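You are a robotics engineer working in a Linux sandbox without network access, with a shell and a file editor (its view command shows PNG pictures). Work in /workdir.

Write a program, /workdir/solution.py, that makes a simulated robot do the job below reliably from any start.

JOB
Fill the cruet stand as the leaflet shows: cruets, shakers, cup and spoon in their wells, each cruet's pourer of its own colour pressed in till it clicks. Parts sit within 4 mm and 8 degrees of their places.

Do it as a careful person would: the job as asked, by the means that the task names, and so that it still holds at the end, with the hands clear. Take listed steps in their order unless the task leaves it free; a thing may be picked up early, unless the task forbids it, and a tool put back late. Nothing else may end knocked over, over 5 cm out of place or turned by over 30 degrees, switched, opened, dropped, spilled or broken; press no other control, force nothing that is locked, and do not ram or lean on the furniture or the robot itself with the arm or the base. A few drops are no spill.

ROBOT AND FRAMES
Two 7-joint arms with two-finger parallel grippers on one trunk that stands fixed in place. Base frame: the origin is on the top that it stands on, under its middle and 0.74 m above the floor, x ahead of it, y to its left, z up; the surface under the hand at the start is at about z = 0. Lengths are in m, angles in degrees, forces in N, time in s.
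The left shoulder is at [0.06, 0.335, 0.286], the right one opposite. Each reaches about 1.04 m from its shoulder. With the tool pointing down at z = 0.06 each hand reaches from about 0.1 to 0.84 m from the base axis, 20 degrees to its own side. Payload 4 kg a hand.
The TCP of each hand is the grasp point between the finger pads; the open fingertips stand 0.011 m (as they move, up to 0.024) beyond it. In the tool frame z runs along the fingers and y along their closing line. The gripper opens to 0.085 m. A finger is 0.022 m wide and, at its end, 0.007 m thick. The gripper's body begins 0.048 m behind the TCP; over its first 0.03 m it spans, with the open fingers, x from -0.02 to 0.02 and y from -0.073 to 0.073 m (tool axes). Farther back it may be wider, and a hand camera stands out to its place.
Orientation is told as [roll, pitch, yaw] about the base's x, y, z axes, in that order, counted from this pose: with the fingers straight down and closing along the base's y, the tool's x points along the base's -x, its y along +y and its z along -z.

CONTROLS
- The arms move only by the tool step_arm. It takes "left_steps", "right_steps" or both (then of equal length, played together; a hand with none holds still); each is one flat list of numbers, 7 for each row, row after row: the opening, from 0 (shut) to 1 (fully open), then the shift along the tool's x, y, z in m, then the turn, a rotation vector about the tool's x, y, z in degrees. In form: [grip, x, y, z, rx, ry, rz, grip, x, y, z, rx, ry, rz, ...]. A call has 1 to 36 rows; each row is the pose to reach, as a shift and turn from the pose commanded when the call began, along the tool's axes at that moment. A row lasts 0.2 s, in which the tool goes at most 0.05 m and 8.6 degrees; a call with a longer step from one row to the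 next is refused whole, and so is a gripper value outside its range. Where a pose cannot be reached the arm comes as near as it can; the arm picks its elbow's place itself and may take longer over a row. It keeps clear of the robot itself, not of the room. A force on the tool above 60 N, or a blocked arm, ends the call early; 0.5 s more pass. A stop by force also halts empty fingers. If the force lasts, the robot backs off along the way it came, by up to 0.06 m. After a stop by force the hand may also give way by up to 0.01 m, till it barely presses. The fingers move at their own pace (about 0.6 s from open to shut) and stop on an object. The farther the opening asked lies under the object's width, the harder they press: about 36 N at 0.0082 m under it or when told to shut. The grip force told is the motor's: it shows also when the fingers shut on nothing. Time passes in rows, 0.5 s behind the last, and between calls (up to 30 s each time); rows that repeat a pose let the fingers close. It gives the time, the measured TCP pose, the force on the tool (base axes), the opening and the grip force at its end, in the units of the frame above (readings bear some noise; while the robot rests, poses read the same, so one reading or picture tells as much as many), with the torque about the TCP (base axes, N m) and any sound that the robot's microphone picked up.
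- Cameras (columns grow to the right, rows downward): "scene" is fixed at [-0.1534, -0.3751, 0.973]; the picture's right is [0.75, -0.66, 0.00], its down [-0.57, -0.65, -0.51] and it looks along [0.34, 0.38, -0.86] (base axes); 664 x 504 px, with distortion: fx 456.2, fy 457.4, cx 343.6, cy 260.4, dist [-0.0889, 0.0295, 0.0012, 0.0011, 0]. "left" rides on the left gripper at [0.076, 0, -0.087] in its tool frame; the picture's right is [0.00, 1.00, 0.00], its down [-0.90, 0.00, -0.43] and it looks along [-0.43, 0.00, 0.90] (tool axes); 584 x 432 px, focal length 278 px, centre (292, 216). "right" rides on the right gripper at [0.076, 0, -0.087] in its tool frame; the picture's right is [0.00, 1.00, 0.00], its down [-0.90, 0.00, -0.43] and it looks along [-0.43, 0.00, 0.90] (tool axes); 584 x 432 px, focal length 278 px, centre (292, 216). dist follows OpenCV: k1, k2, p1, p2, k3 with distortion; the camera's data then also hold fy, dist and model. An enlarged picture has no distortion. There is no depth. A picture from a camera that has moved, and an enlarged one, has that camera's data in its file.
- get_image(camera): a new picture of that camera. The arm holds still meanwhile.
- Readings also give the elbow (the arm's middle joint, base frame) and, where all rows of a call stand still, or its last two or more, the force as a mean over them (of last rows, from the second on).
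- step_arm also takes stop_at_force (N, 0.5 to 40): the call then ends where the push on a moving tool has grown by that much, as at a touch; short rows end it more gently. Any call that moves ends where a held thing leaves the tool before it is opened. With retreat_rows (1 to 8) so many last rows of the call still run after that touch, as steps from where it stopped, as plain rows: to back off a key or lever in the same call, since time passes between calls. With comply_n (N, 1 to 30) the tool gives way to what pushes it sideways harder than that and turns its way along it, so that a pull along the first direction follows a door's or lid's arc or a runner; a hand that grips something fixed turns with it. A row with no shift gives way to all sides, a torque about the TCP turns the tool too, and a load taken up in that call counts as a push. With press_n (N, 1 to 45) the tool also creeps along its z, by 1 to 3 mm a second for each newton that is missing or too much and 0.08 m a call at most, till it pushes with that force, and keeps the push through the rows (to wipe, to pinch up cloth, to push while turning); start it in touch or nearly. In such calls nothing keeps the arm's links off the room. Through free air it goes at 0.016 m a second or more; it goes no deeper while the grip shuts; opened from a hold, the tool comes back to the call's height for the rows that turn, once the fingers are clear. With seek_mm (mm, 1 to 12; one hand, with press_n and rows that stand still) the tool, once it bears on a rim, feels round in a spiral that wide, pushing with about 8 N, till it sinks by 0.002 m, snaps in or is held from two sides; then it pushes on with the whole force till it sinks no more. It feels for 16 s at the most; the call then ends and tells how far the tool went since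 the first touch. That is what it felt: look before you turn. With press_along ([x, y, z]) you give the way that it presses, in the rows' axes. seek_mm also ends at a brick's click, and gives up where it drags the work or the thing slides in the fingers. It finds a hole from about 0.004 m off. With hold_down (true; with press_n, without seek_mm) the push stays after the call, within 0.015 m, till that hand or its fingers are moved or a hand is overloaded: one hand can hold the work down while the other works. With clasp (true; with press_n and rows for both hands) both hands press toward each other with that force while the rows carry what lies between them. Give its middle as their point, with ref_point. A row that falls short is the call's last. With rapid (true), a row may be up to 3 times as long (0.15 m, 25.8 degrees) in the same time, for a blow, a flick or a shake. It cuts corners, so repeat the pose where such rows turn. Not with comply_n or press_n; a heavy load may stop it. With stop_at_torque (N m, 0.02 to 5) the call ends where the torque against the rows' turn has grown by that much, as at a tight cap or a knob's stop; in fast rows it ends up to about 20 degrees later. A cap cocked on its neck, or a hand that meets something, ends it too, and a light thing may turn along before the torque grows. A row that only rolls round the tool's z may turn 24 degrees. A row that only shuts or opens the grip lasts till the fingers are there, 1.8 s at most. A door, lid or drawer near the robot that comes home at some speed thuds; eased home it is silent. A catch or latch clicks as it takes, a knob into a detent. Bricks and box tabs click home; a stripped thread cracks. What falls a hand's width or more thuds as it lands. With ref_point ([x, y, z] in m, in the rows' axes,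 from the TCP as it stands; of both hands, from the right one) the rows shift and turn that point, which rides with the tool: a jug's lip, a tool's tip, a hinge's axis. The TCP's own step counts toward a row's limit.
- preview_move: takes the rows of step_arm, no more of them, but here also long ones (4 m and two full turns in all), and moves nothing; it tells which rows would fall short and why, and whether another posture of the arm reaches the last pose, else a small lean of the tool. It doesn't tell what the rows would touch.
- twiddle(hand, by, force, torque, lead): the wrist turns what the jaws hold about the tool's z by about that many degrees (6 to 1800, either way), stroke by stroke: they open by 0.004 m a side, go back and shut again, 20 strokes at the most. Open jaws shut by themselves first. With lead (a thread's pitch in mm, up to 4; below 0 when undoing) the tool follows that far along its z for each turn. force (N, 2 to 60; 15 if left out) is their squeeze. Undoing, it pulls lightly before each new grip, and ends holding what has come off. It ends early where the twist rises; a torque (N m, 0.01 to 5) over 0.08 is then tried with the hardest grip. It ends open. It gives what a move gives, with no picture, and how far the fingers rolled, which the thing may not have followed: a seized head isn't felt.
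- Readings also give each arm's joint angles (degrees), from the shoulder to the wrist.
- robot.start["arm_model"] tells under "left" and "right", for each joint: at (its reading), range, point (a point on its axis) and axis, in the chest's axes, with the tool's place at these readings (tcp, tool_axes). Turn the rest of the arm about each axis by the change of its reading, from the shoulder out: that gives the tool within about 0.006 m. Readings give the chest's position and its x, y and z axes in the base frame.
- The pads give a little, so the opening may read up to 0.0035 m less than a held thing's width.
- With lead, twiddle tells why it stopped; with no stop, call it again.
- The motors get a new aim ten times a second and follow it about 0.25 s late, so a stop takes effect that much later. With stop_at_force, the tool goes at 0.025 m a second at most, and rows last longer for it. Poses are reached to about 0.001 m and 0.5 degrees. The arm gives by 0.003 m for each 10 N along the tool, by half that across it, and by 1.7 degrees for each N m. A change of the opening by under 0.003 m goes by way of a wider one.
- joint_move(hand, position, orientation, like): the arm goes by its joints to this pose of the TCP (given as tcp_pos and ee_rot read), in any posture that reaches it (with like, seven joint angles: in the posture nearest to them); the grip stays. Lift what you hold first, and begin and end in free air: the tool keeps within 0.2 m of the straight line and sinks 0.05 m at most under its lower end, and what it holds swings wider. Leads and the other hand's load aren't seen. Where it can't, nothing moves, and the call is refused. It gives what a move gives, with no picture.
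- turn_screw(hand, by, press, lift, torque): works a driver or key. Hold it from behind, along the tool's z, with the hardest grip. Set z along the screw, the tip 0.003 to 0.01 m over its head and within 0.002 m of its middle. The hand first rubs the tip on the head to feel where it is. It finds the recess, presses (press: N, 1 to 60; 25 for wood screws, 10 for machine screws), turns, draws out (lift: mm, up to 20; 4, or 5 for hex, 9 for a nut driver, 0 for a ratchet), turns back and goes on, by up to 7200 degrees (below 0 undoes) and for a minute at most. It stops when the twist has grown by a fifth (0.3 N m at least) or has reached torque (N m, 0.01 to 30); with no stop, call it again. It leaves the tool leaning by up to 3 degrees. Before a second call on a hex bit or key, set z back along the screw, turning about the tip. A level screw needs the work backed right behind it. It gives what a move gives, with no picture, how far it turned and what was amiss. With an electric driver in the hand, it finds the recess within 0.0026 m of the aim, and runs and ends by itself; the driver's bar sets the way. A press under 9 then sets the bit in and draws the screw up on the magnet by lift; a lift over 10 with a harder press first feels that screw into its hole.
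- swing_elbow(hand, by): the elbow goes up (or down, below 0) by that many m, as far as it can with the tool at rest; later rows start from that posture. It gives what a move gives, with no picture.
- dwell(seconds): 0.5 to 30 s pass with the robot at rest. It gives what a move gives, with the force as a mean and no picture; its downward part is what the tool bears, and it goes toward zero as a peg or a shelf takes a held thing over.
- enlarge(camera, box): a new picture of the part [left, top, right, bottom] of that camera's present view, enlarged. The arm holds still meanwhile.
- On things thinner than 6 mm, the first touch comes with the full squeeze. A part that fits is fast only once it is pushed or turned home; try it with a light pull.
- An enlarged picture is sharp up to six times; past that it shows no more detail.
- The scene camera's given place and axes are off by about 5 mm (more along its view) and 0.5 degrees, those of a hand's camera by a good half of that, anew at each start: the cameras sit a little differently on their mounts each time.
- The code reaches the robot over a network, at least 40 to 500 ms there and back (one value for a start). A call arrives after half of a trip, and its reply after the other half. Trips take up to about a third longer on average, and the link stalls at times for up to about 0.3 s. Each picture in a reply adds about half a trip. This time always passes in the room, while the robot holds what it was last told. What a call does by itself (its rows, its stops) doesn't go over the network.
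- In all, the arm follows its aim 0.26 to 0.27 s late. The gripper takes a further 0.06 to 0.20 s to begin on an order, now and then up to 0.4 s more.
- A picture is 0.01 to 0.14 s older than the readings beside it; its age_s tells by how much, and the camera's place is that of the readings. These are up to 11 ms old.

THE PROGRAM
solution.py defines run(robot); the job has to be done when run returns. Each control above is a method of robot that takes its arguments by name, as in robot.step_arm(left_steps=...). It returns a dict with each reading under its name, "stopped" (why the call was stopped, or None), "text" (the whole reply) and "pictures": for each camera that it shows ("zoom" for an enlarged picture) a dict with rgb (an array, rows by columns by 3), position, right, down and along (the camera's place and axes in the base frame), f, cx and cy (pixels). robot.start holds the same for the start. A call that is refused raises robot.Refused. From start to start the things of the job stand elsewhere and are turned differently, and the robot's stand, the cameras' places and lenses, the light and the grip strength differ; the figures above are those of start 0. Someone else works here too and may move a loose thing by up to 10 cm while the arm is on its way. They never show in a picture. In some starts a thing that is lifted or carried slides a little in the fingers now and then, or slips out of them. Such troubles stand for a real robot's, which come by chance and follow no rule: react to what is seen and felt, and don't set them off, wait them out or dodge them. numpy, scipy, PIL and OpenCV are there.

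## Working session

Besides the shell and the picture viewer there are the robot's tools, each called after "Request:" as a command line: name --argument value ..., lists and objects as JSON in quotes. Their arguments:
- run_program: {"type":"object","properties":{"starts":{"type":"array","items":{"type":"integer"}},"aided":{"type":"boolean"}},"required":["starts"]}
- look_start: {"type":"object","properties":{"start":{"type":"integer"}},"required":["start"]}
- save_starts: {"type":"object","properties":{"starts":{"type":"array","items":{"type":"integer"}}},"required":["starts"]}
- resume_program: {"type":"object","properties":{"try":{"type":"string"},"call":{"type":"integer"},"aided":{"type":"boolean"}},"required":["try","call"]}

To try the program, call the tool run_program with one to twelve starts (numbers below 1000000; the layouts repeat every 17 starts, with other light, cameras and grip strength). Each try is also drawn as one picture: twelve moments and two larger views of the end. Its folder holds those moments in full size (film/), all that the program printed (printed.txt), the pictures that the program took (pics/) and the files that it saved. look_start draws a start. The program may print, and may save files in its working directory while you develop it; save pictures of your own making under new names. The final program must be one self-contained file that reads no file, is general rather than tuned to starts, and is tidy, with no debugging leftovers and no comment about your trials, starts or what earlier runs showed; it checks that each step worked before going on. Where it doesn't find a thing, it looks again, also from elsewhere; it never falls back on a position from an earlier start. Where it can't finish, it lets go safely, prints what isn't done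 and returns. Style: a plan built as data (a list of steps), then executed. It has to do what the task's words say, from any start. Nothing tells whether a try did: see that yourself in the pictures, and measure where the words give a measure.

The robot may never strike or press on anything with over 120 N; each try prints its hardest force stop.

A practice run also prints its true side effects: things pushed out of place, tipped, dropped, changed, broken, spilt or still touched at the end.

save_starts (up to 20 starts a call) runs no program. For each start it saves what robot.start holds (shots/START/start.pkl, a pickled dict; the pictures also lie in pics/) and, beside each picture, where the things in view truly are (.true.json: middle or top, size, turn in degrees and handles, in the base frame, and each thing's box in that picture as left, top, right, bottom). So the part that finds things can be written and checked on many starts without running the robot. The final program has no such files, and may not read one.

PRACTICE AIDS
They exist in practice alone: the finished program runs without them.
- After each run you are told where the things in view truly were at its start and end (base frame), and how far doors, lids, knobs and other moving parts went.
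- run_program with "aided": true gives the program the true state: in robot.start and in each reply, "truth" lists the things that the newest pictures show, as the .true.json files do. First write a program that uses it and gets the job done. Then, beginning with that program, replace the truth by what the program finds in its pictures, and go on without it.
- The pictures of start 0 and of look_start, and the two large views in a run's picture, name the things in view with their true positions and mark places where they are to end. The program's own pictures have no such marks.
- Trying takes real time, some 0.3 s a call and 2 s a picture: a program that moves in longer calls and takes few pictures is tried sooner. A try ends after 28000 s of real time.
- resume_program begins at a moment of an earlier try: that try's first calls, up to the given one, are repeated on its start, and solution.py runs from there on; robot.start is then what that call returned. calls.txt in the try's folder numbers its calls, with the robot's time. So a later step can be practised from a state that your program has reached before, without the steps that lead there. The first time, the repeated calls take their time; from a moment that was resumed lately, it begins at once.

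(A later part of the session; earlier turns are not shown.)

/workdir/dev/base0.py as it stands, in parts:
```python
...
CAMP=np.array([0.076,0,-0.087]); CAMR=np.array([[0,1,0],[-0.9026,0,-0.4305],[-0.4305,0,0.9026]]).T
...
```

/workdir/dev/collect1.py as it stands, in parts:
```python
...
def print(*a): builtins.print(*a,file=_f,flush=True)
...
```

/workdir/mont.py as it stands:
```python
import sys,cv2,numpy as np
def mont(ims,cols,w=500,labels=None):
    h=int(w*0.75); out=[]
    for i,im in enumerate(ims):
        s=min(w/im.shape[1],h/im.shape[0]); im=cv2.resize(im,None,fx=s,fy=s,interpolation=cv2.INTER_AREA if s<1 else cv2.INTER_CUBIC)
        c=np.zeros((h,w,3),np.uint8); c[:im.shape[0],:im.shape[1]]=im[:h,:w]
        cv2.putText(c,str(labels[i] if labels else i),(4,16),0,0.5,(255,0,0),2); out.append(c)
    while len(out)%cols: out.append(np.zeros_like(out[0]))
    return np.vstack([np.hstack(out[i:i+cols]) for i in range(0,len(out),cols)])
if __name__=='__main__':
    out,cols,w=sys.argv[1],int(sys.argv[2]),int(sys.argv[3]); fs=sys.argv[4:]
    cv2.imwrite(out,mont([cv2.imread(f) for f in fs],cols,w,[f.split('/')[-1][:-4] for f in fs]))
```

```bash
cd /workdir; cat > data.py <<'E'
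import glob,pickle
DS=sorted(glob.glob('/workdir/runs/00[789]_start*'),key=lambda d:int(d.split('start')[1])%17)
def load(i): return pickle.load(open(DS[i]+'/log.pkl','rb')),pickle.load(open(DS[i]+'/truth.pkl','rb')),pickle.load(open(f'/workdir/shots/{i}/start.pkl','rb'))
E
python3 -c "
from data import *; from mont import mont; import cv2
L,T,S=load(7); cv2.imwrite('tmp/a.png',mont([P['rgb'][:,:,::-1] for P in L if P['tag']=='survey']+[P['rgb'][:,:,::-1] for P in L if P['tag']=='stand'][:1],3,520))
ims=[];lab=[]
for i in range(17):
    L,T,S=load(i)
    for P in L:
        if P['tag']=='steel tablespoon': ims.append(P['rgb'][:,:,::-1]); lab.append('%d t%d'%(i,T[P['tag']]['tilt']))
cv2.imwrite('tmp/b.png',mont(ims,5,330,lab))
"
```

```text
(no output)
```

View /workdir/tmp/a.png

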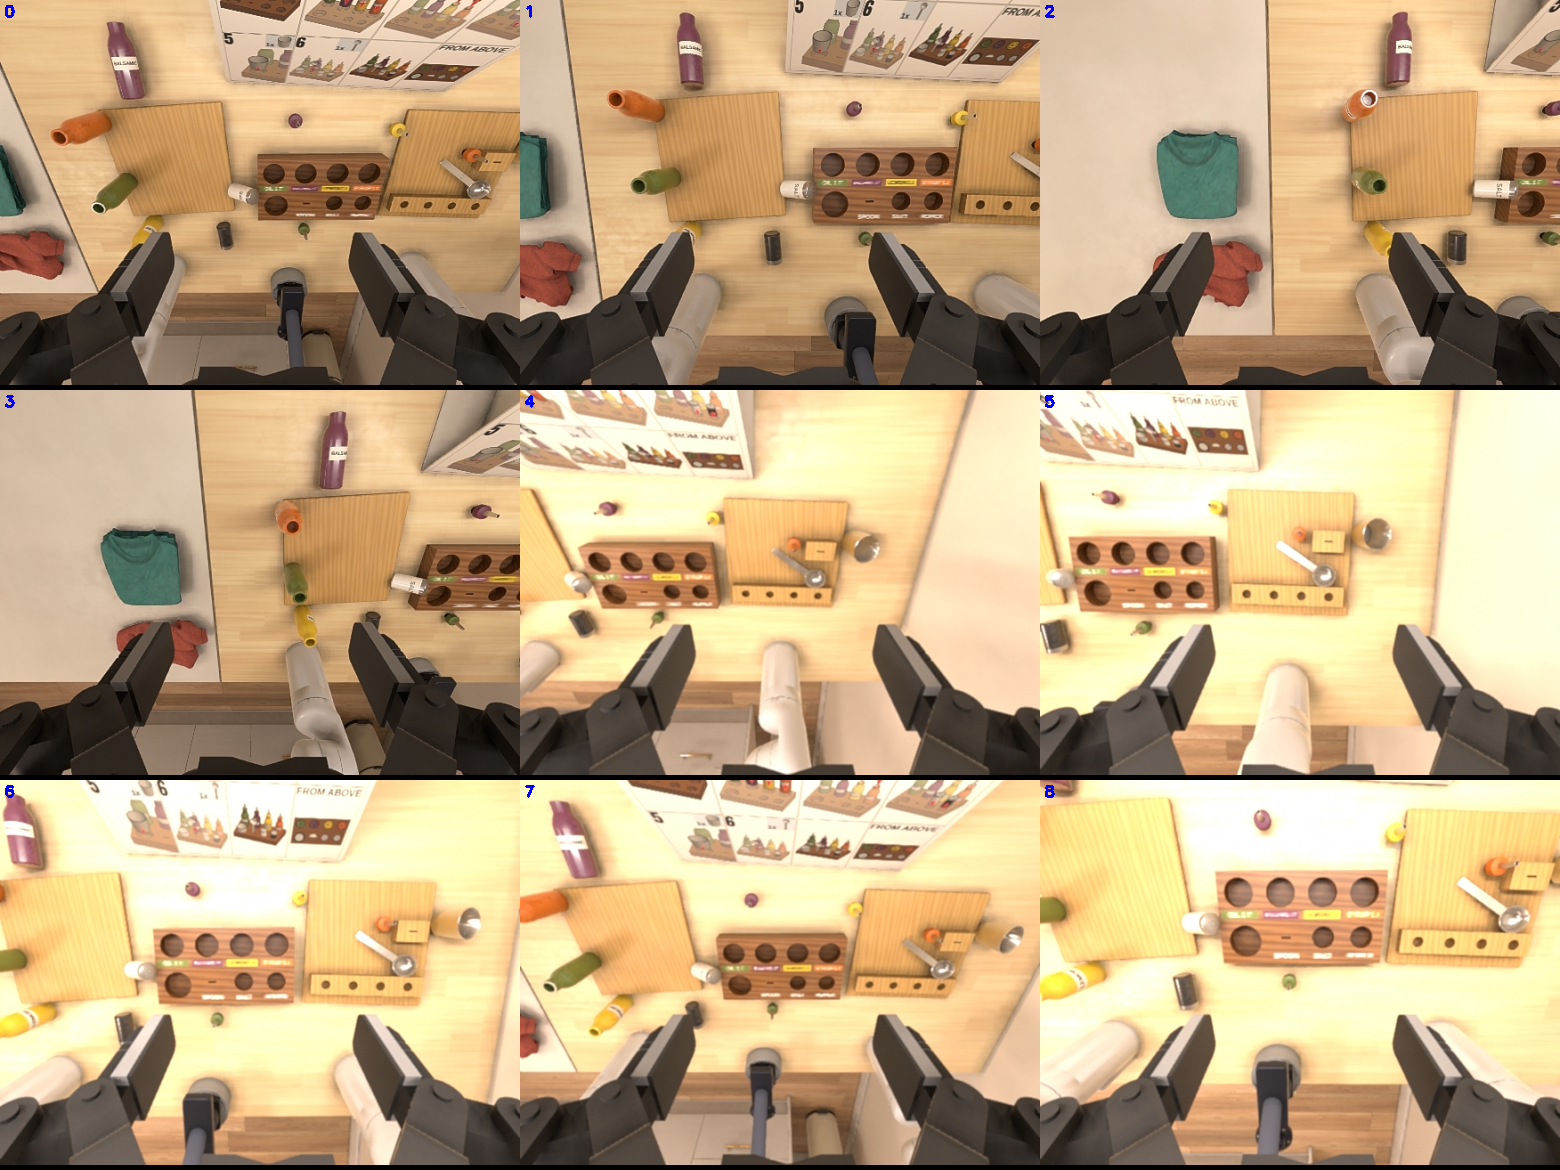

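View /workdir/tmp/b.png

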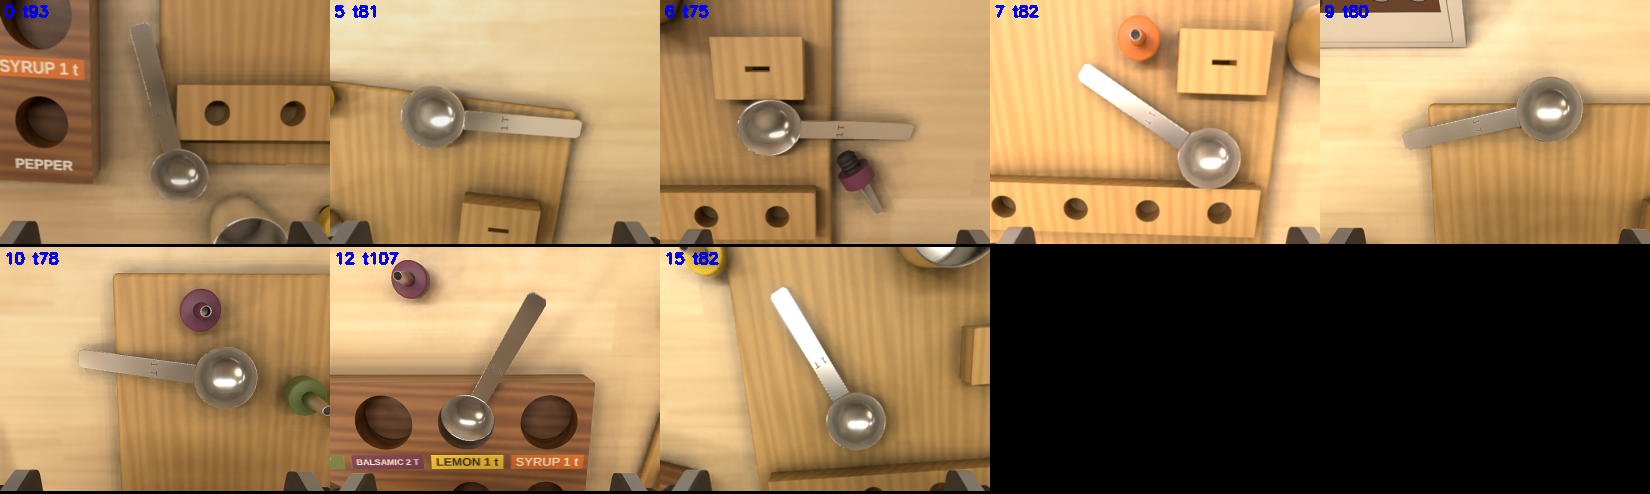

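```bash
cd /workdir
cat > dev/p1_base.py <<'E'
"""Fill the cruet stand as its leaflet shows."""
import itertools

import cv2
import numpy as np
from scipy import ndimage
from scipy.spatial.transform import Rotation

MM = 0.001
EX, EY, EZ = np.eye(3)


# ---------------------------------------------------------------- poses

def norm(v):
    return np.linalg.norm(v, axis=-1)


def unit(v):
    v = np.asarray(v, float)
    return v / (norm(v)[..., None] + 1e-12)


def turn(axis, degrees):
    """Rotation matrices about one axis, for one angle or an array of them."""
    k = np.cross(np.eye(3), unit(axis))
    a = np.radians(degrees)[..., None, None]
    return np.eye(3) + np.sin(a) * k + (1 - np.cos(a)) * (k @ k)


def from_vector(v):
    return Rotation.from_rotvec(v).as_matrix()


def to_vector(rotation):
    return Rotation.from_matrix(rotation).as_rotvec()


def angle(a, b):
    return np.degrees(np.arccos(np.clip(np.sum(unit(a) * unit(b), -1), -1, 1)))


def wrap(degrees):
    return (degrees + 180) % 360 - 180


def frame(position=(0, 0, 0), rotation=np.eye(3)):
    """4 x 4 poses; both arguments may be arrays of many."""
    position, rotation = np.asarray(position, float), np.asarray(rotation, float)
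    pose = np.zeros(np.broadcast_shapes(position.shape[:-1], rotation.shape[:-2]) + (4, 4))
    pose[..., :3, :3], pose[..., :3, 3], pose[..., 3, 3] = rotation, position, 1
    return pose


def flat(x, y, yaw=0.0, z=0.0):
    return frame(np.stack(np.broadcast_arrays(x, y, z), -1), turn(EZ, yaw))


def heading(pose):
    return np.degrees(np.arctan2(pose[..., 1, 0], pose[..., 0, 0]))


def inverse(pose):
    back = np.swapaxes(pose[..., :3, :3], -1, -2)
    return frame(-(back @ pose[..., :3, 3:])[..., 0], back)


def carry(pose, points):
    """Points (n x 3) of a frame, in the frame that holds it; for one pose or many."""
    return points @ np.swapaxes(pose[..., :3, :3], -1, -2) + pose[..., None, :3, 3]


def local(pose, points):
    return (points - pose[:3, 3]) @ pose[:3, :3]


def shifted(pose, shift):
    return frame(pose[..., :3, 3] + shift, pose[..., :3, :3])


def between(a, b, share):
    """Poses on the straight way from a to b."""
    share = np.asarray(share, float)[:, None]
    spin = to_vector(b[:3, :3] @ a[:3, :3].T)
    return frame(a[:3, 3] + share * (b[:3, 3] - a[:3, 3]), from_vector(share * spin) @ a[:3, :3])


def apart(a, b):
    """Distance and angle between two poses."""
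    return norm(a[:3, 3] - b[:3, 3]), np.degrees(norm(to_vector(a[:3, :3].T @ b[:3, :3])))


def grid(*axes):
    return np.stack(np.meshgrid(*axes, indexing="ij"), -1).reshape(-1, len(axes))

E
cat > dev/p2_shapes.py <<'E'

# ---------------------------------------------------------------- shapes (given in mm)
# An outline is an array (n, 3, 3): for each point its place, its tangent and its outward side.

def circle(x, y, z, radius, side=1):
    a = np.linspace(0, 2 * np.pi, int(np.clip(1.6 * radius, 12, 40)), endpoint=False)
    out = np.stack([np.cos(a), np.sin(a), 0 * a], 1)
    return np.stack([(out * radius + [x, y, z]) * MM, np.cross(EZ, out), side * out], 1)


def line(a, b, out, spacing=5):
    a, b = np.array(a, float), np.array(b, float)
    count = max(2, round(norm(b - a) / spacing))
    places = a + (b - a) * ((np.arange(count) + 0.5) / count)[:, None]
    return np.stack(np.broadcast_arrays(places * MM, unit(b - a), np.array(out, float)), 1)


def rectangle(x0, x1, y0, y1, z, spacing=8, side=1):
    return np.vstack([line((x0, y0, z), (x1, y0, z), -side * EY, spacing),
                      line((x0, y1, z), (x1, y1, z), side * EY, spacing),
                      line((x0, y0, z), (x0, y1, z), -side * EX, spacing),
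                      line((x1, y0, z), (x1, y1, z), side * EX, spacing)])


def moved(pose, outline):
    outline = outline @ pose[:3, :3].T
    outline[:, 0] += pose[:3, 3]
    return outline


def beyond(*gaps):
    """Signed distance to a box or cylinder, from the gaps along its own axes."""
    outside = np.sqrt(sum(np.maximum(g, 0) ** 2 for g in gaps))
    return outside + np.minimum(np.maximum.reduce(gaps), 0)


class Blocks:
    """A shape made of boxes (x0, x1, y0, y1, z0, z1)."""

    def __init__(self, boxes, edges=None):
        spans = np.array(boxes, float).reshape(-1, 3, 2) * MM
        self.middles, self.halves = spans.mean(2), (spans[..., 1] - spans[..., 0]) / 2
        self.edges = edges
        low, high = spans[..., 0].min(0), spans[..., 1].max(0)
        self.centre, self.reach = (low + high) / 2, norm(high - low) / 2

    def distance(self, p):
        return np.minimum.reduce([beyond(*np.moveaxis(np.abs(p - m) - h, -1, 0))
                                  for m, h in zip(self.middles, self.halves)])

    def contains(self, p):
        return self.distance(p) < -0.3 * MM

    def outline(self, eye):
        return self.edges


class Round:
    """A turned shape: a profile of (height, radius) and its sharp rims (height, radius, side)."""

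    def __init__(self, profile, rims=()):
        self.z, self.r = np.array(profile, float).T * MM
        self.rims = np.vstack([circle(0, 0, *rim) for rim in rims] or [np.zeros((0, 3, 3))])
        self.centre = EZ * (self.z[0] + self.z[-1]) / 2
        self.reach = np.hypot((self.z[-1] - self.z[0]) / 2, self.r.max())
        self.levels = np.arange(self.z[0] + MM, self.z[-1], min(self.reach / 14, 4 * MM))

    def radius(self, z):
        return np.interp(z, self.z, self.r, left=0, right=0)

    def distance(self, p):
        rho, z = np.hypot(p[..., 0], p[..., 1]), p[..., 2]
        return np.minimum.reduce([
            beyond(rho - np.interp(z, [z0, z1], [r0, r1]), np.maximum(z0 - z, z - z1))
            for z0, z1, r0, r1 in zip(self.z, self.z[1:], self.r, self.r[1:]) if z1 - z0 > MM])

    def contains(self, p):
        return np.hypot(p[..., 0], p[..., 1]) < self.radius(p[..., 2]) - 0.15 * MM

    def outline(self, eye):
        z, r = self.levels, self.radius(self.levels)
        slope = (self.radius(z + 0.3 * MM) - self.radius(z - 0.3 * MM)) / (0.6 * MM)
        cosine = (r + slope * (eye[2] - z)) / (np.hypot(*eye[:2]) + 1e-9)
        z, r, slope, cosine = (np.tile(v[np.abs(cosine) < 0.97], 2) for v in (z, r, slope, cosine))
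        a = np.arctan2(eye[1], eye[0]) + np.arccos(cosine) * np.repeat([1, -1], len(z) // 2)
        out = np.stack([np.cos(a), np.sin(a), 0 * a], 1)
        places = out * r[:, None] + EZ * z[:, None]
        normals = unit(out - EZ * slope[:, None])
        limb = np.stack([places, unit(np.cross(normals, eye - places)), normals], 1)
        return np.vstack([limb, self.rims])


class Spoon:
    """Handle along z from its tip; the bowl opens towards -y."""

    def __init__(self):
        self.bowl = Round([(-17, 11), (-9, 18), (0, 22.5)], [(0, 22.5, 1)])
        self.seat = frame(np.array([0, -1, 110.5]) * MM, turn(EX, 90))
        self.handle = Blocks([(-7, 7, -1, 1, 0, 88)], np.vstack([
            line((-7, -1, 3), (-7, -1, 87), -EX, 3), line((7, -1, 3), (7, -1, 87), EX, 3),
            line((-5, -1, 0), (5, -1, 0), -EZ, 2)]))
        self.centre, self.reach = np.array([0, 0, 66.5]) * MM, 70 * MM

    def distance(self, p):
        return np.minimum(self.handle.distance(p), self.bowl.distance(local(self.seat, p)))

    def contains(self, p):
        return self.handle.contains(p) | self.bowl.contains(local(self.seat, p))

    def outline(self, eye):
        return np.vstack([self.handle.edges, moved(self.seat, self.bowl.outline(local(self.seat, eye)))])


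STAND_TOP = 38
WELLS = {"oil cruet": (-100.5, 42, 23), "balsamic cruet": (-33.5, 42, 23),
         "lemon cruet": (33.5, 42, 23), "syrup cruet": (100.5, 42, 23),
         "cup": (-94, -36, 26.6), "salt shaker": (36, -30, 18.5), "pepper shaker": (100, -30, 18.5)}
SLOT = (-26, -30)
STAND = Blocks([(-135, 135, -75, 75, 0, STAND_TOP)], np.vstack(
    [rectangle(-135, 135, -75, 75, STAND_TOP), rectangle(SLOT[0] - 8, SLOT[0] + 8, SLOT[1] - 2, SLOT[1] + 2, STAND_TOP, 3, -1)]
    + [circle(x, y, STAND_TOP, r, -1) for x, y, r in WELLS.values()]))

E
cat > t6.py <<'E'
exec(open('dev/base0.py').read())
from data import *
np.set_printoptions(precision=2,suppress=True,linewidth=170)
for i in range(0,17,3):
    L,T,S=load(i)
    for h in ('left','right'):
        A=[];b=[];W=[];B=[]
        for P in L:
            if P['hand']!=h: continue
            tp,tR=P['tcp']; R=np.stack([P['right'],P['down'],P['along']],1)
            A.append(np.hstack([np.eye(3),tR])); b.append(P['position']-tp-tR@CAMP); W.append(Rot.from_matrix(R@(tR@CAMR).T).as_rotvec())
        A=np.vstack(A);b=np.concatenate(b);W=np.concatenate(W)
        x=np.linalg.lstsq(A,b,rcond=None)[0]; w=np.linalg.lstsq(A,W,rcond=None)[0]
        print(i,h,x*1e3,'rms',np.std(A@x-b).round(5)*1e3,np.std(b.reshape(-1,3),0)*1e3,np.degrees(w),np.degrees(np.std(A@w-W)).round(3),np.degrees(np.std(W.reshape(-1,3),0)))
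E
python3 t6.py
```

```text
0 left [ 1.16  1.78 -0.48  0.32  0.11  0.9 ] rms 0.12999999999999998 [0.24 0.14 0.13] [-0.05 -0.01 -0.   -0.    0.02  0.06] 0.026 [0.02 0.03 0.03]
0 right [-0.63  0.08  0.87  0.28 -0.03  0.65] rms 0.15 [0.19 0.19 0.17] [-0.05  0.01 -0.05  0.02  0.04  0.02] 0.027 [0.03 0.03 0.03]
3 left [-0.44  2.09 -1.2   0.41  0.13  0.12] rms 0.12000000000000001 [0.22 0.2  0.11] [-0.03 -0.04  0.06  0.02  0.02 -0.01] 0.024 [0.03 0.03 0.02]
3 right [-0.38 -0.19  0.45  0.24  0.08  0.22] rms 0.16 [0.17 0.22 0.14] [-0.02 -0.06  0.1   0.02  0.01  0.03] 0.028 [0.03 0.02 0.03]
6 left [ 1.44  0.14 -0.76  0.36 -0.05  0.22] rms 0.16 [0.22 0.21 0.15] [ 0.06 -0.04 -0.   -0.02 -0.01  0.  ] 0.027 [0.02 0.03 0.03]
6 right [-0.11  0.49  0.1   0.16  0.06  0.13] rms 0.12999999999999998 [0.15 0.13 0.15] [ 0.02 -0.05  0.17 -0.   -0.01  0.16] 0.023 [0.03 0.02 0.02]
9 left [ 0.14 -1.58 -0.78  0.34 -0.03  0.27] rms 0.12999999999999998 [0.18 0.19 0.14] [ 0.08  0.07 -0.02 -0.    0.02  0.03] 0.027 [0.03 0.03 0.02]
9 right [0.31 0.22 0.86 0.4  0.09 0.86] rms 0.13999999999999999 [0.27 0.21 0.13] [ 0.05  0.07 -0.06  0.02  0.01 -0.01] 0.03 [0.03 0.03 0.03]
12 left [-0.03 -2.18 -0.92  0.33  0.11  0.47] rms 0.16 [0.2  0.24 0.14] [-0.01 -0.03  0.01  0.01  0.02 -0.07] 0.028 [0.03 0.03 0.03]
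12 right [0.68 0.33 0.73 0.24 0.1  0.45] rms 0.12999999999999998 [0.18 0.17 0.11] [ 0.01 -0.04  0.05 -0.01  0.01 -0.04] 0.032 [0.03 0.02 0.04]
15 left [ 0.28  1.74 -1.    0.42 -0.04  0.19] rms 0.15 [0.22 0.2  0.17] [ 0.04 -0.04 -0.07  0.    0.01  0.02] 0.034 [0.03 0.03 0.04]
15 right [-0.48 -0.11 -0.11  0.37 -0.07 -0.17] rms 0.13999999999999999 [0.2  0.19 0.16] [ 0.03 -0.04 -0.15  0.   -0.01 -0.06] 0.025 [0.03 0.03 0.02]
```

```bash
cd /workdir && ls -la . dev tmp runs | head -150 && cat dev/p1_base.py dev/p2_shapes.py
```

```text
.:
total 84
drwxr-xr-x  8 agent agent 4096 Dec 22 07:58 .
drwxr-xr-x 22 root  root  4096 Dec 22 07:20 ..
-rw-r--r--  1 agent agent  273 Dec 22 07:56 data.py
drwxr-xr-x  2 agent agent 4096 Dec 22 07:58 dev
-rw-r--r--  1 agent agent  770 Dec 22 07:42 mont.py
drwxr-xr-x  2 agent agent 4096 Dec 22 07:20 pics
drwxr-xr-x 24 agent agent 4096 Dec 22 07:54 runs
drwxr-xr-x 19 agent agent 4096 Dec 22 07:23 shots
-rw-r--r--  1 agent agent 8266 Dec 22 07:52 solution.py
drwxr-xr-x  3 agent agent 4096 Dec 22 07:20 start0
-rw-r--r--  1 agent agent  664 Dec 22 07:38 survey.py
-rw-r--r--  1 agent agent  776 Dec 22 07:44 t1.py
-rw-r--r--  1 agent agent 1138 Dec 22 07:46 t2.py
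-rw-r--r--  1 agent agent 1115 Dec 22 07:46 t3.py
-rw-r--r--  1 agent agent 3384 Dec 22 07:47 t4.py
-rw-r--r--  1 agent agent  429 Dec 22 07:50 t5.py
-rw-r--r--  1 agent agent  808 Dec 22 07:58 t6.py
drwxr-xr-x  2 agent agent 4096 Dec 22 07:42 tmp

dev:
total 40
drwxr-xr-x 2 agent agent 4096 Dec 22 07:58 .
drwxr-xr-x 8 agent agent 4096 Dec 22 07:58 ..
-rw-r--r-- 1 agent agent 3192 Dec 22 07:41 base0.py
-rw-r--r-- 1 agent agent 8266 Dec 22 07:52 collect1.py
-rw-r--r-- 1 agent agent 3223 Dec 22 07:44 kin0.py
-rw-r--r-- 1 agent agent 2589 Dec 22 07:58 p1_base.py
-rw-r--r-- 1 agent agent 5389 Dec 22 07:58 p2_shapes.py

runs:
total 96
drwxr-xr-x 24 agent agent 4096 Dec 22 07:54 .
drwxr-xr-x  8 agent agent 4096 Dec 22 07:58 ..
drwxr-xr-x  3 agent agent 4096 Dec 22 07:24 002_start1
drwxr-xr-x  4 agent agent 4096 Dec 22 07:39 003_start4
drwxr-xr-x  4 agent agent 4096 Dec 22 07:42 004_start4
drwxr-xr-x  4 agent agent 4096 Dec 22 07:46 005_start14
drwxr-xr-x  4 agent agent 4096 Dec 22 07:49 006_start14
drwxr-xr-x  4 agent agent 4096 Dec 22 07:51 007_start19
drwxr-xr-x  4 agent agent 4096 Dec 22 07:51 007_start24
drwxr-xr-x  4 agent agent 4096 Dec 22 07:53 008_start17
drwxr-xr-x  4 agent agent 4096 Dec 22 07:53 008_start18
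drwxr-xr-x  4 agent agent 4096 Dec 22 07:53 008_start20
drwxr-xr-x  4 agent agent 4096 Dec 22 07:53 008_start21
drwxr-xr-x  4 agent agent 4096 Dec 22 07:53 008_start22
drwxr-xr-x  4 agent agent 4096 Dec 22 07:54 008_start23
drwxr-xr-x  4 agent agent 4096 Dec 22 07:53 008_start25
drwxr-xr-x  4 agent agent 4096 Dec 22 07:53 008_start26
drwxr-xr-x  4 agent agent 4096 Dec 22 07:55 009_start27
drwxr-xr-x  4 agent agent 4096 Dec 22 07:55 009_start28
drwxr-xr-x  4 agent agent 4096 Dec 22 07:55 009_start29
drwxr-xr-x  4 agent agent 4096 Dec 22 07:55 009_start30
drwxr-xr-x  4 agent agent 4096 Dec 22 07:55 009_start31
drwxr-xr-x  4 agent agent 4096 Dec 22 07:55 009_start32
drwxr-xr-x  4 agent agent 4096 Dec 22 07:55 009_start33

tmp:
total 11208
drwxr-xr-x 2 agent agent    4096 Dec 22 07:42 .
drwxr-xr-x 8 agent agent    4096 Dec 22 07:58 ..
-rw-r--r-- 1 agent agent 2475230 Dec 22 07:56 a.png
-rw-r--r-- 1 agent agent  835302 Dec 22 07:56 b.png
-rw-r--r-- 1 agent agent 2970935 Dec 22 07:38 scenes0.png
-rw-r--r-- 1 agent agent 2891678 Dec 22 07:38 scenes1.png
-rw-r--r-- 1 agent agent 2286871 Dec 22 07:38 scenes2.png
"""Fill the cruet stand as its leaflet shows."""
import itertools

import cv2
import numpy as np
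from scipy import ndimage
from scipy.spatial.transform import Rotation

MM = 0.001
EX, EY, EZ = np.eye(3)


# ---------------------------------------------------------------- poses

def norm(v):
    return np.linalg.norm(v, axis=-1)


def unit(v):
    v = np.asarray(v, float)
    return v / (norm(v)[..., None] + 1e-12)


def turn(axis, degrees):
    """Rotation matrices about one axis, for one angle or an array of them."""
    k = np.cross(np.eye(3), unit(axis))
    a = np.radians(degrees)[..., None, None]
    return np.eye(3) + np.sin(a) * k + (1 - np.cos(a)) * (k @ k)


def from_vector(v):
    return Rotation.from_rotvec(v).as_matrix()


def to_vector(rotation):
    return Rotation.from_matrix(rotation).as_rotvec()


def angle(a, b):
    return np.degrees(np.arccos(np.clip(np.sum(unit(a) * unit(b), -1), -1, 1)))


def wrap(degrees):
    return (degrees + 180) % 360 - 180


def frame(position=(0, 0, 0), rotation=np.eye(3)):
    """4 x 4 poses; both arguments may be arrays of many."""
    position, rotation = np.asarray(position, float), np.asarray(rotation, float)
    pose = np.zeros(np.broadcast_shapes(position.shape[:-1], rotation.shape[:-2]) + (4, 4))
    pose[..., :3, :3], pose[..., :3, 3], pose[..., 3, 3] = rotation, position, 1
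    return pose


def flat(x, y, yaw=0.0, z=0.0):
    return frame(np.stack(np.broadcast_arrays(x, y, z), -1), turn(EZ, yaw))


def heading(pose):
    return np.degrees(np.arctan2(pose[..., 1, 0], pose[..., 0, 0]))


def inverse(pose):
    back = np.swapaxes(pose[..., :3, :3], -1, -2)
    return frame(-(back @ pose[..., :3, 3:])[..., 0], back)


def carry(pose, points):
    """Points (n x 3) of a frame, in the frame that holds it; for one pose or many."""
    return points @ np.swapaxes(pose[..., :3, :3], -1, -2) + pose[..., None, :3, 3]


def local(pose, points):
    return (points - pose[:3, 3]) @ pose[:3, :3]


def shifted(pose, shift):
    return frame(pose[..., :3, 3] + shift, pose[..., :3, :3])


def between(a, b, share):
    """Poses on the straight way from a to b."""
    share = np.asarray(share, float)[:, None]
    spin = to_vector(b[:3, :3] @ a[:3, :3].T)
    return frame(a[:3, 3] + share * (b[:3, 3] - a[:3, 3]), from_vector(share * spin) @ a[:3, :3])


def apart(a, b):
    """Distance and angle between two poses."""
    return norm(a[:3, 3] - b[:3, 3]), np.degrees(norm(to_vector(a[:3, :3].T @ b[:3, :3])))


def grid(*axes):
    return np.stack(np.meshgrid(*axes, indexing="ij"), -1).reshape(-1, len(axes))


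# ---------------------------------------------------------------- shapes (given in mm)
# An outline is an array (n, 3, 3): for each point its place, its tangent and its outward side.

def circle(x, y, z, radius, side=1):
    a = np.linspace(0, 2 * np.pi, int(np.clip(1.6 * radius, 12, 40)), endpoint=False)
    out = np.stack([np.cos(a), np.sin(a), 0 * a], 1)
    return np.stack([(out * radius + [x, y, z]) * MM, np.cross(EZ, out), side * out], 1)


def line(a, b, out, spacing=5):
    a, b = np.array(a, float), np.array(b, float)
    count = max(2, round(norm(b - a) / spacing))
    places = a + (b - a) * ((np.arange(count) + 0.5) / count)[:, None]
    return np.stack(np.broadcast_arrays(places * MM, unit(b - a), np.array(out, float)), 1)


def rectangle(x0, x1, y0, y1, z, spacing=8, side=1):
    return np.vstack([line((x0, y0, z), (x1, y0, z), -side * EY, spacing),
                      line((x0, y1, z), (x1, y1, z), side * EY, spacing),
                      line((x0, y0, z), (x0, y1, z), -side * EX, spacing),
                      line((x1, y0, z), (x1, y1, z), side * EX, spacing)])


def moved(pose, outline):
    outline = outline @ pose[:3, :3].T
    outline[:, 0] += pose[:3, 3]
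    return outline


def beyond(*gaps):
    """Signed distance to a box or cylinder, from the gaps along its own axes."""
    outside = np.sqrt(sum(np.maximum(g, 0) ** 2 for g in gaps))
    return outside + np.minimum(np.maximum.reduce(gaps), 0)


class Blocks:
    """A shape made of boxes (x0, x1, y0, y1, z0, z1)."""

    def __init__(self, boxes, edges=None):
        spans = np.array(boxes, float).reshape(-1, 3, 2) * MM
        self.middles, self.halves = spans.mean(2), (spans[..., 1] - spans[..., 0]) / 2
        self.edges = edges
        low, high = spans[..., 0].min(0), spans[..., 1].max(0)
        self.centre, self.reach = (low + high) / 2, norm(high - low) / 2

    def distance(self, p):
        return np.minimum.reduce([beyond(*np.moveaxis(np.abs(p - m) - h, -1, 0))
                                  for m, h in zip(self.middles, self.halves)])

    def contains(self, p):
        return self.distance(p) < -0.3 * MM

    def outline(self, eye):
        return self.edges


class Round:
    """A turned shape: a profile of (height, radius) and its sharp rims (height, radius, side)."""

    def __init__(self, profile, rims=()):
        self.z, self.r = np.array(profile, float).T * MM
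        self.rims = np.vstack([circle(0, 0, *rim) for rim in rims] or [np.zeros((0, 3, 3))])
        self.centre = EZ * (self.z[0] + self.z[-1]) / 2
        self.reach = np.hypot((self.z[-1] - self.z[0]) / 2, self.r.max())
        self.levels = np.arange(self.z[0] + MM, self.z[-1], min(self.reach / 14, 4 * MM))

    def radius(self, z):
        return np.interp(z, self.z, self.r, left=0, right=0)

    def distance(self, p):
        rho, z = np.hypot(p[..., 0], p[..., 1]), p[..., 2]
        return np.minimum.reduce([
            beyond(rho - np.interp(z, [z0, z1], [r0, r1]), np.maximum(z0 - z, z - z1))
            for z0, z1, r0, r1 in zip(self.z, self.z[1:], self.r, self.r[1:]) if z1 - z0 > MM])

    def contains(self, p):
        return np.hypot(p[..., 0], p[..., 1]) < self.radius(p[..., 2]) - 0.15 * MM

    def outline(self, eye):
        z, r = self.levels, self.radius(self.levels)
        slope = (self.radius(z + 0.3 * MM) - self.radius(z - 0.3 * MM)) / (0.6 * MM)
        cosine = (r + slope * (eye[2] - z)) / (np.hypot(*eye[:2]) + 1e-9)
        z, r, slope, cosine = (np.tile(v[np.abs(cosine) < 0.97], 2) for v in (z, r, slope, cosine))
        a = np.arctan2(eye[1], eye[0]) + np.arccos(cosine) * np.repeat([1, -1], len(z) // 2)
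        out = np.stack([np.cos(a), np.sin(a), 0 * a], 1)
        places = out * r[:, None] + EZ * z[:, None]
        normals = unit(out - EZ * slope[:, None])
        limb = np.stack([places, unit(np.cross(normals, eye - places)), normals], 1)
        return np.vstack([limb, self.rims])


class Spoon:
    """Handle along z from its tip; the bowl opens towards -y."""

    def __init__(self):
        self.bowl = Round([(-17, 11), (-9, 18), (0, 22.5)], [(0, 22.5, 1)])
        self.seat = frame(np.array([0, -1, 110.5]) * MM, turn(EX, 90))
        self.handle = Blocks([(-7, 7, -1, 1, 0, 88)], np.vstack([
            line((-7, -1, 3), (-7, -1, 87), -EX, 3), line((7, -1, 3), (7, -1, 87), EX, 3),
            line((-5, -1, 0), (5, -1, 0), -EZ, 2)]))
        self.centre, self.reach = np.array([0, 0, 66.5]) * MM, 70 * MM

    def distance(self, p):
        return np.minimum(self.handle.distance(p), self.bowl.distance(local(self.seat, p)))

    def contains(self, p):
        return self.handle.contains(p) | self.bowl.contains(local(self.seat, p))

    def outline(self, eye):
        return np.vstack([self.handle.edges, moved(self.seat, self.bowl.outline(local(self.seat, eye)))])


STAND_TOP = 38
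WELLS = {"oil cruet": (-100.5, 42, 23), "balsamic cruet": (-33.5, 42, 23),
         "lemon cruet": (33.5, 42, 23), "syrup cruet": (100.5, 42, 23),
         "cup": (-94, -36, 26.6), "salt shaker": (36, -30, 18.5), "pepper shaker": (100, -30, 18.5)}
SLOT = (-26, -30)
STAND = Blocks([(-135, 135, -75, 75, 0, STAND_TOP)], np.vstack(
    [rectangle(-135, 135, -75, 75, STAND_TOP), rectangle(SLOT[0] - 8, SLOT[0] + 8, SLOT[1] - 2, SLOT[1] + 2, STAND_TOP, 3, -1)]
    + [circle(x, y, STAND_TOP, r, -1) for x, y, r in WELLS.values()]))
```

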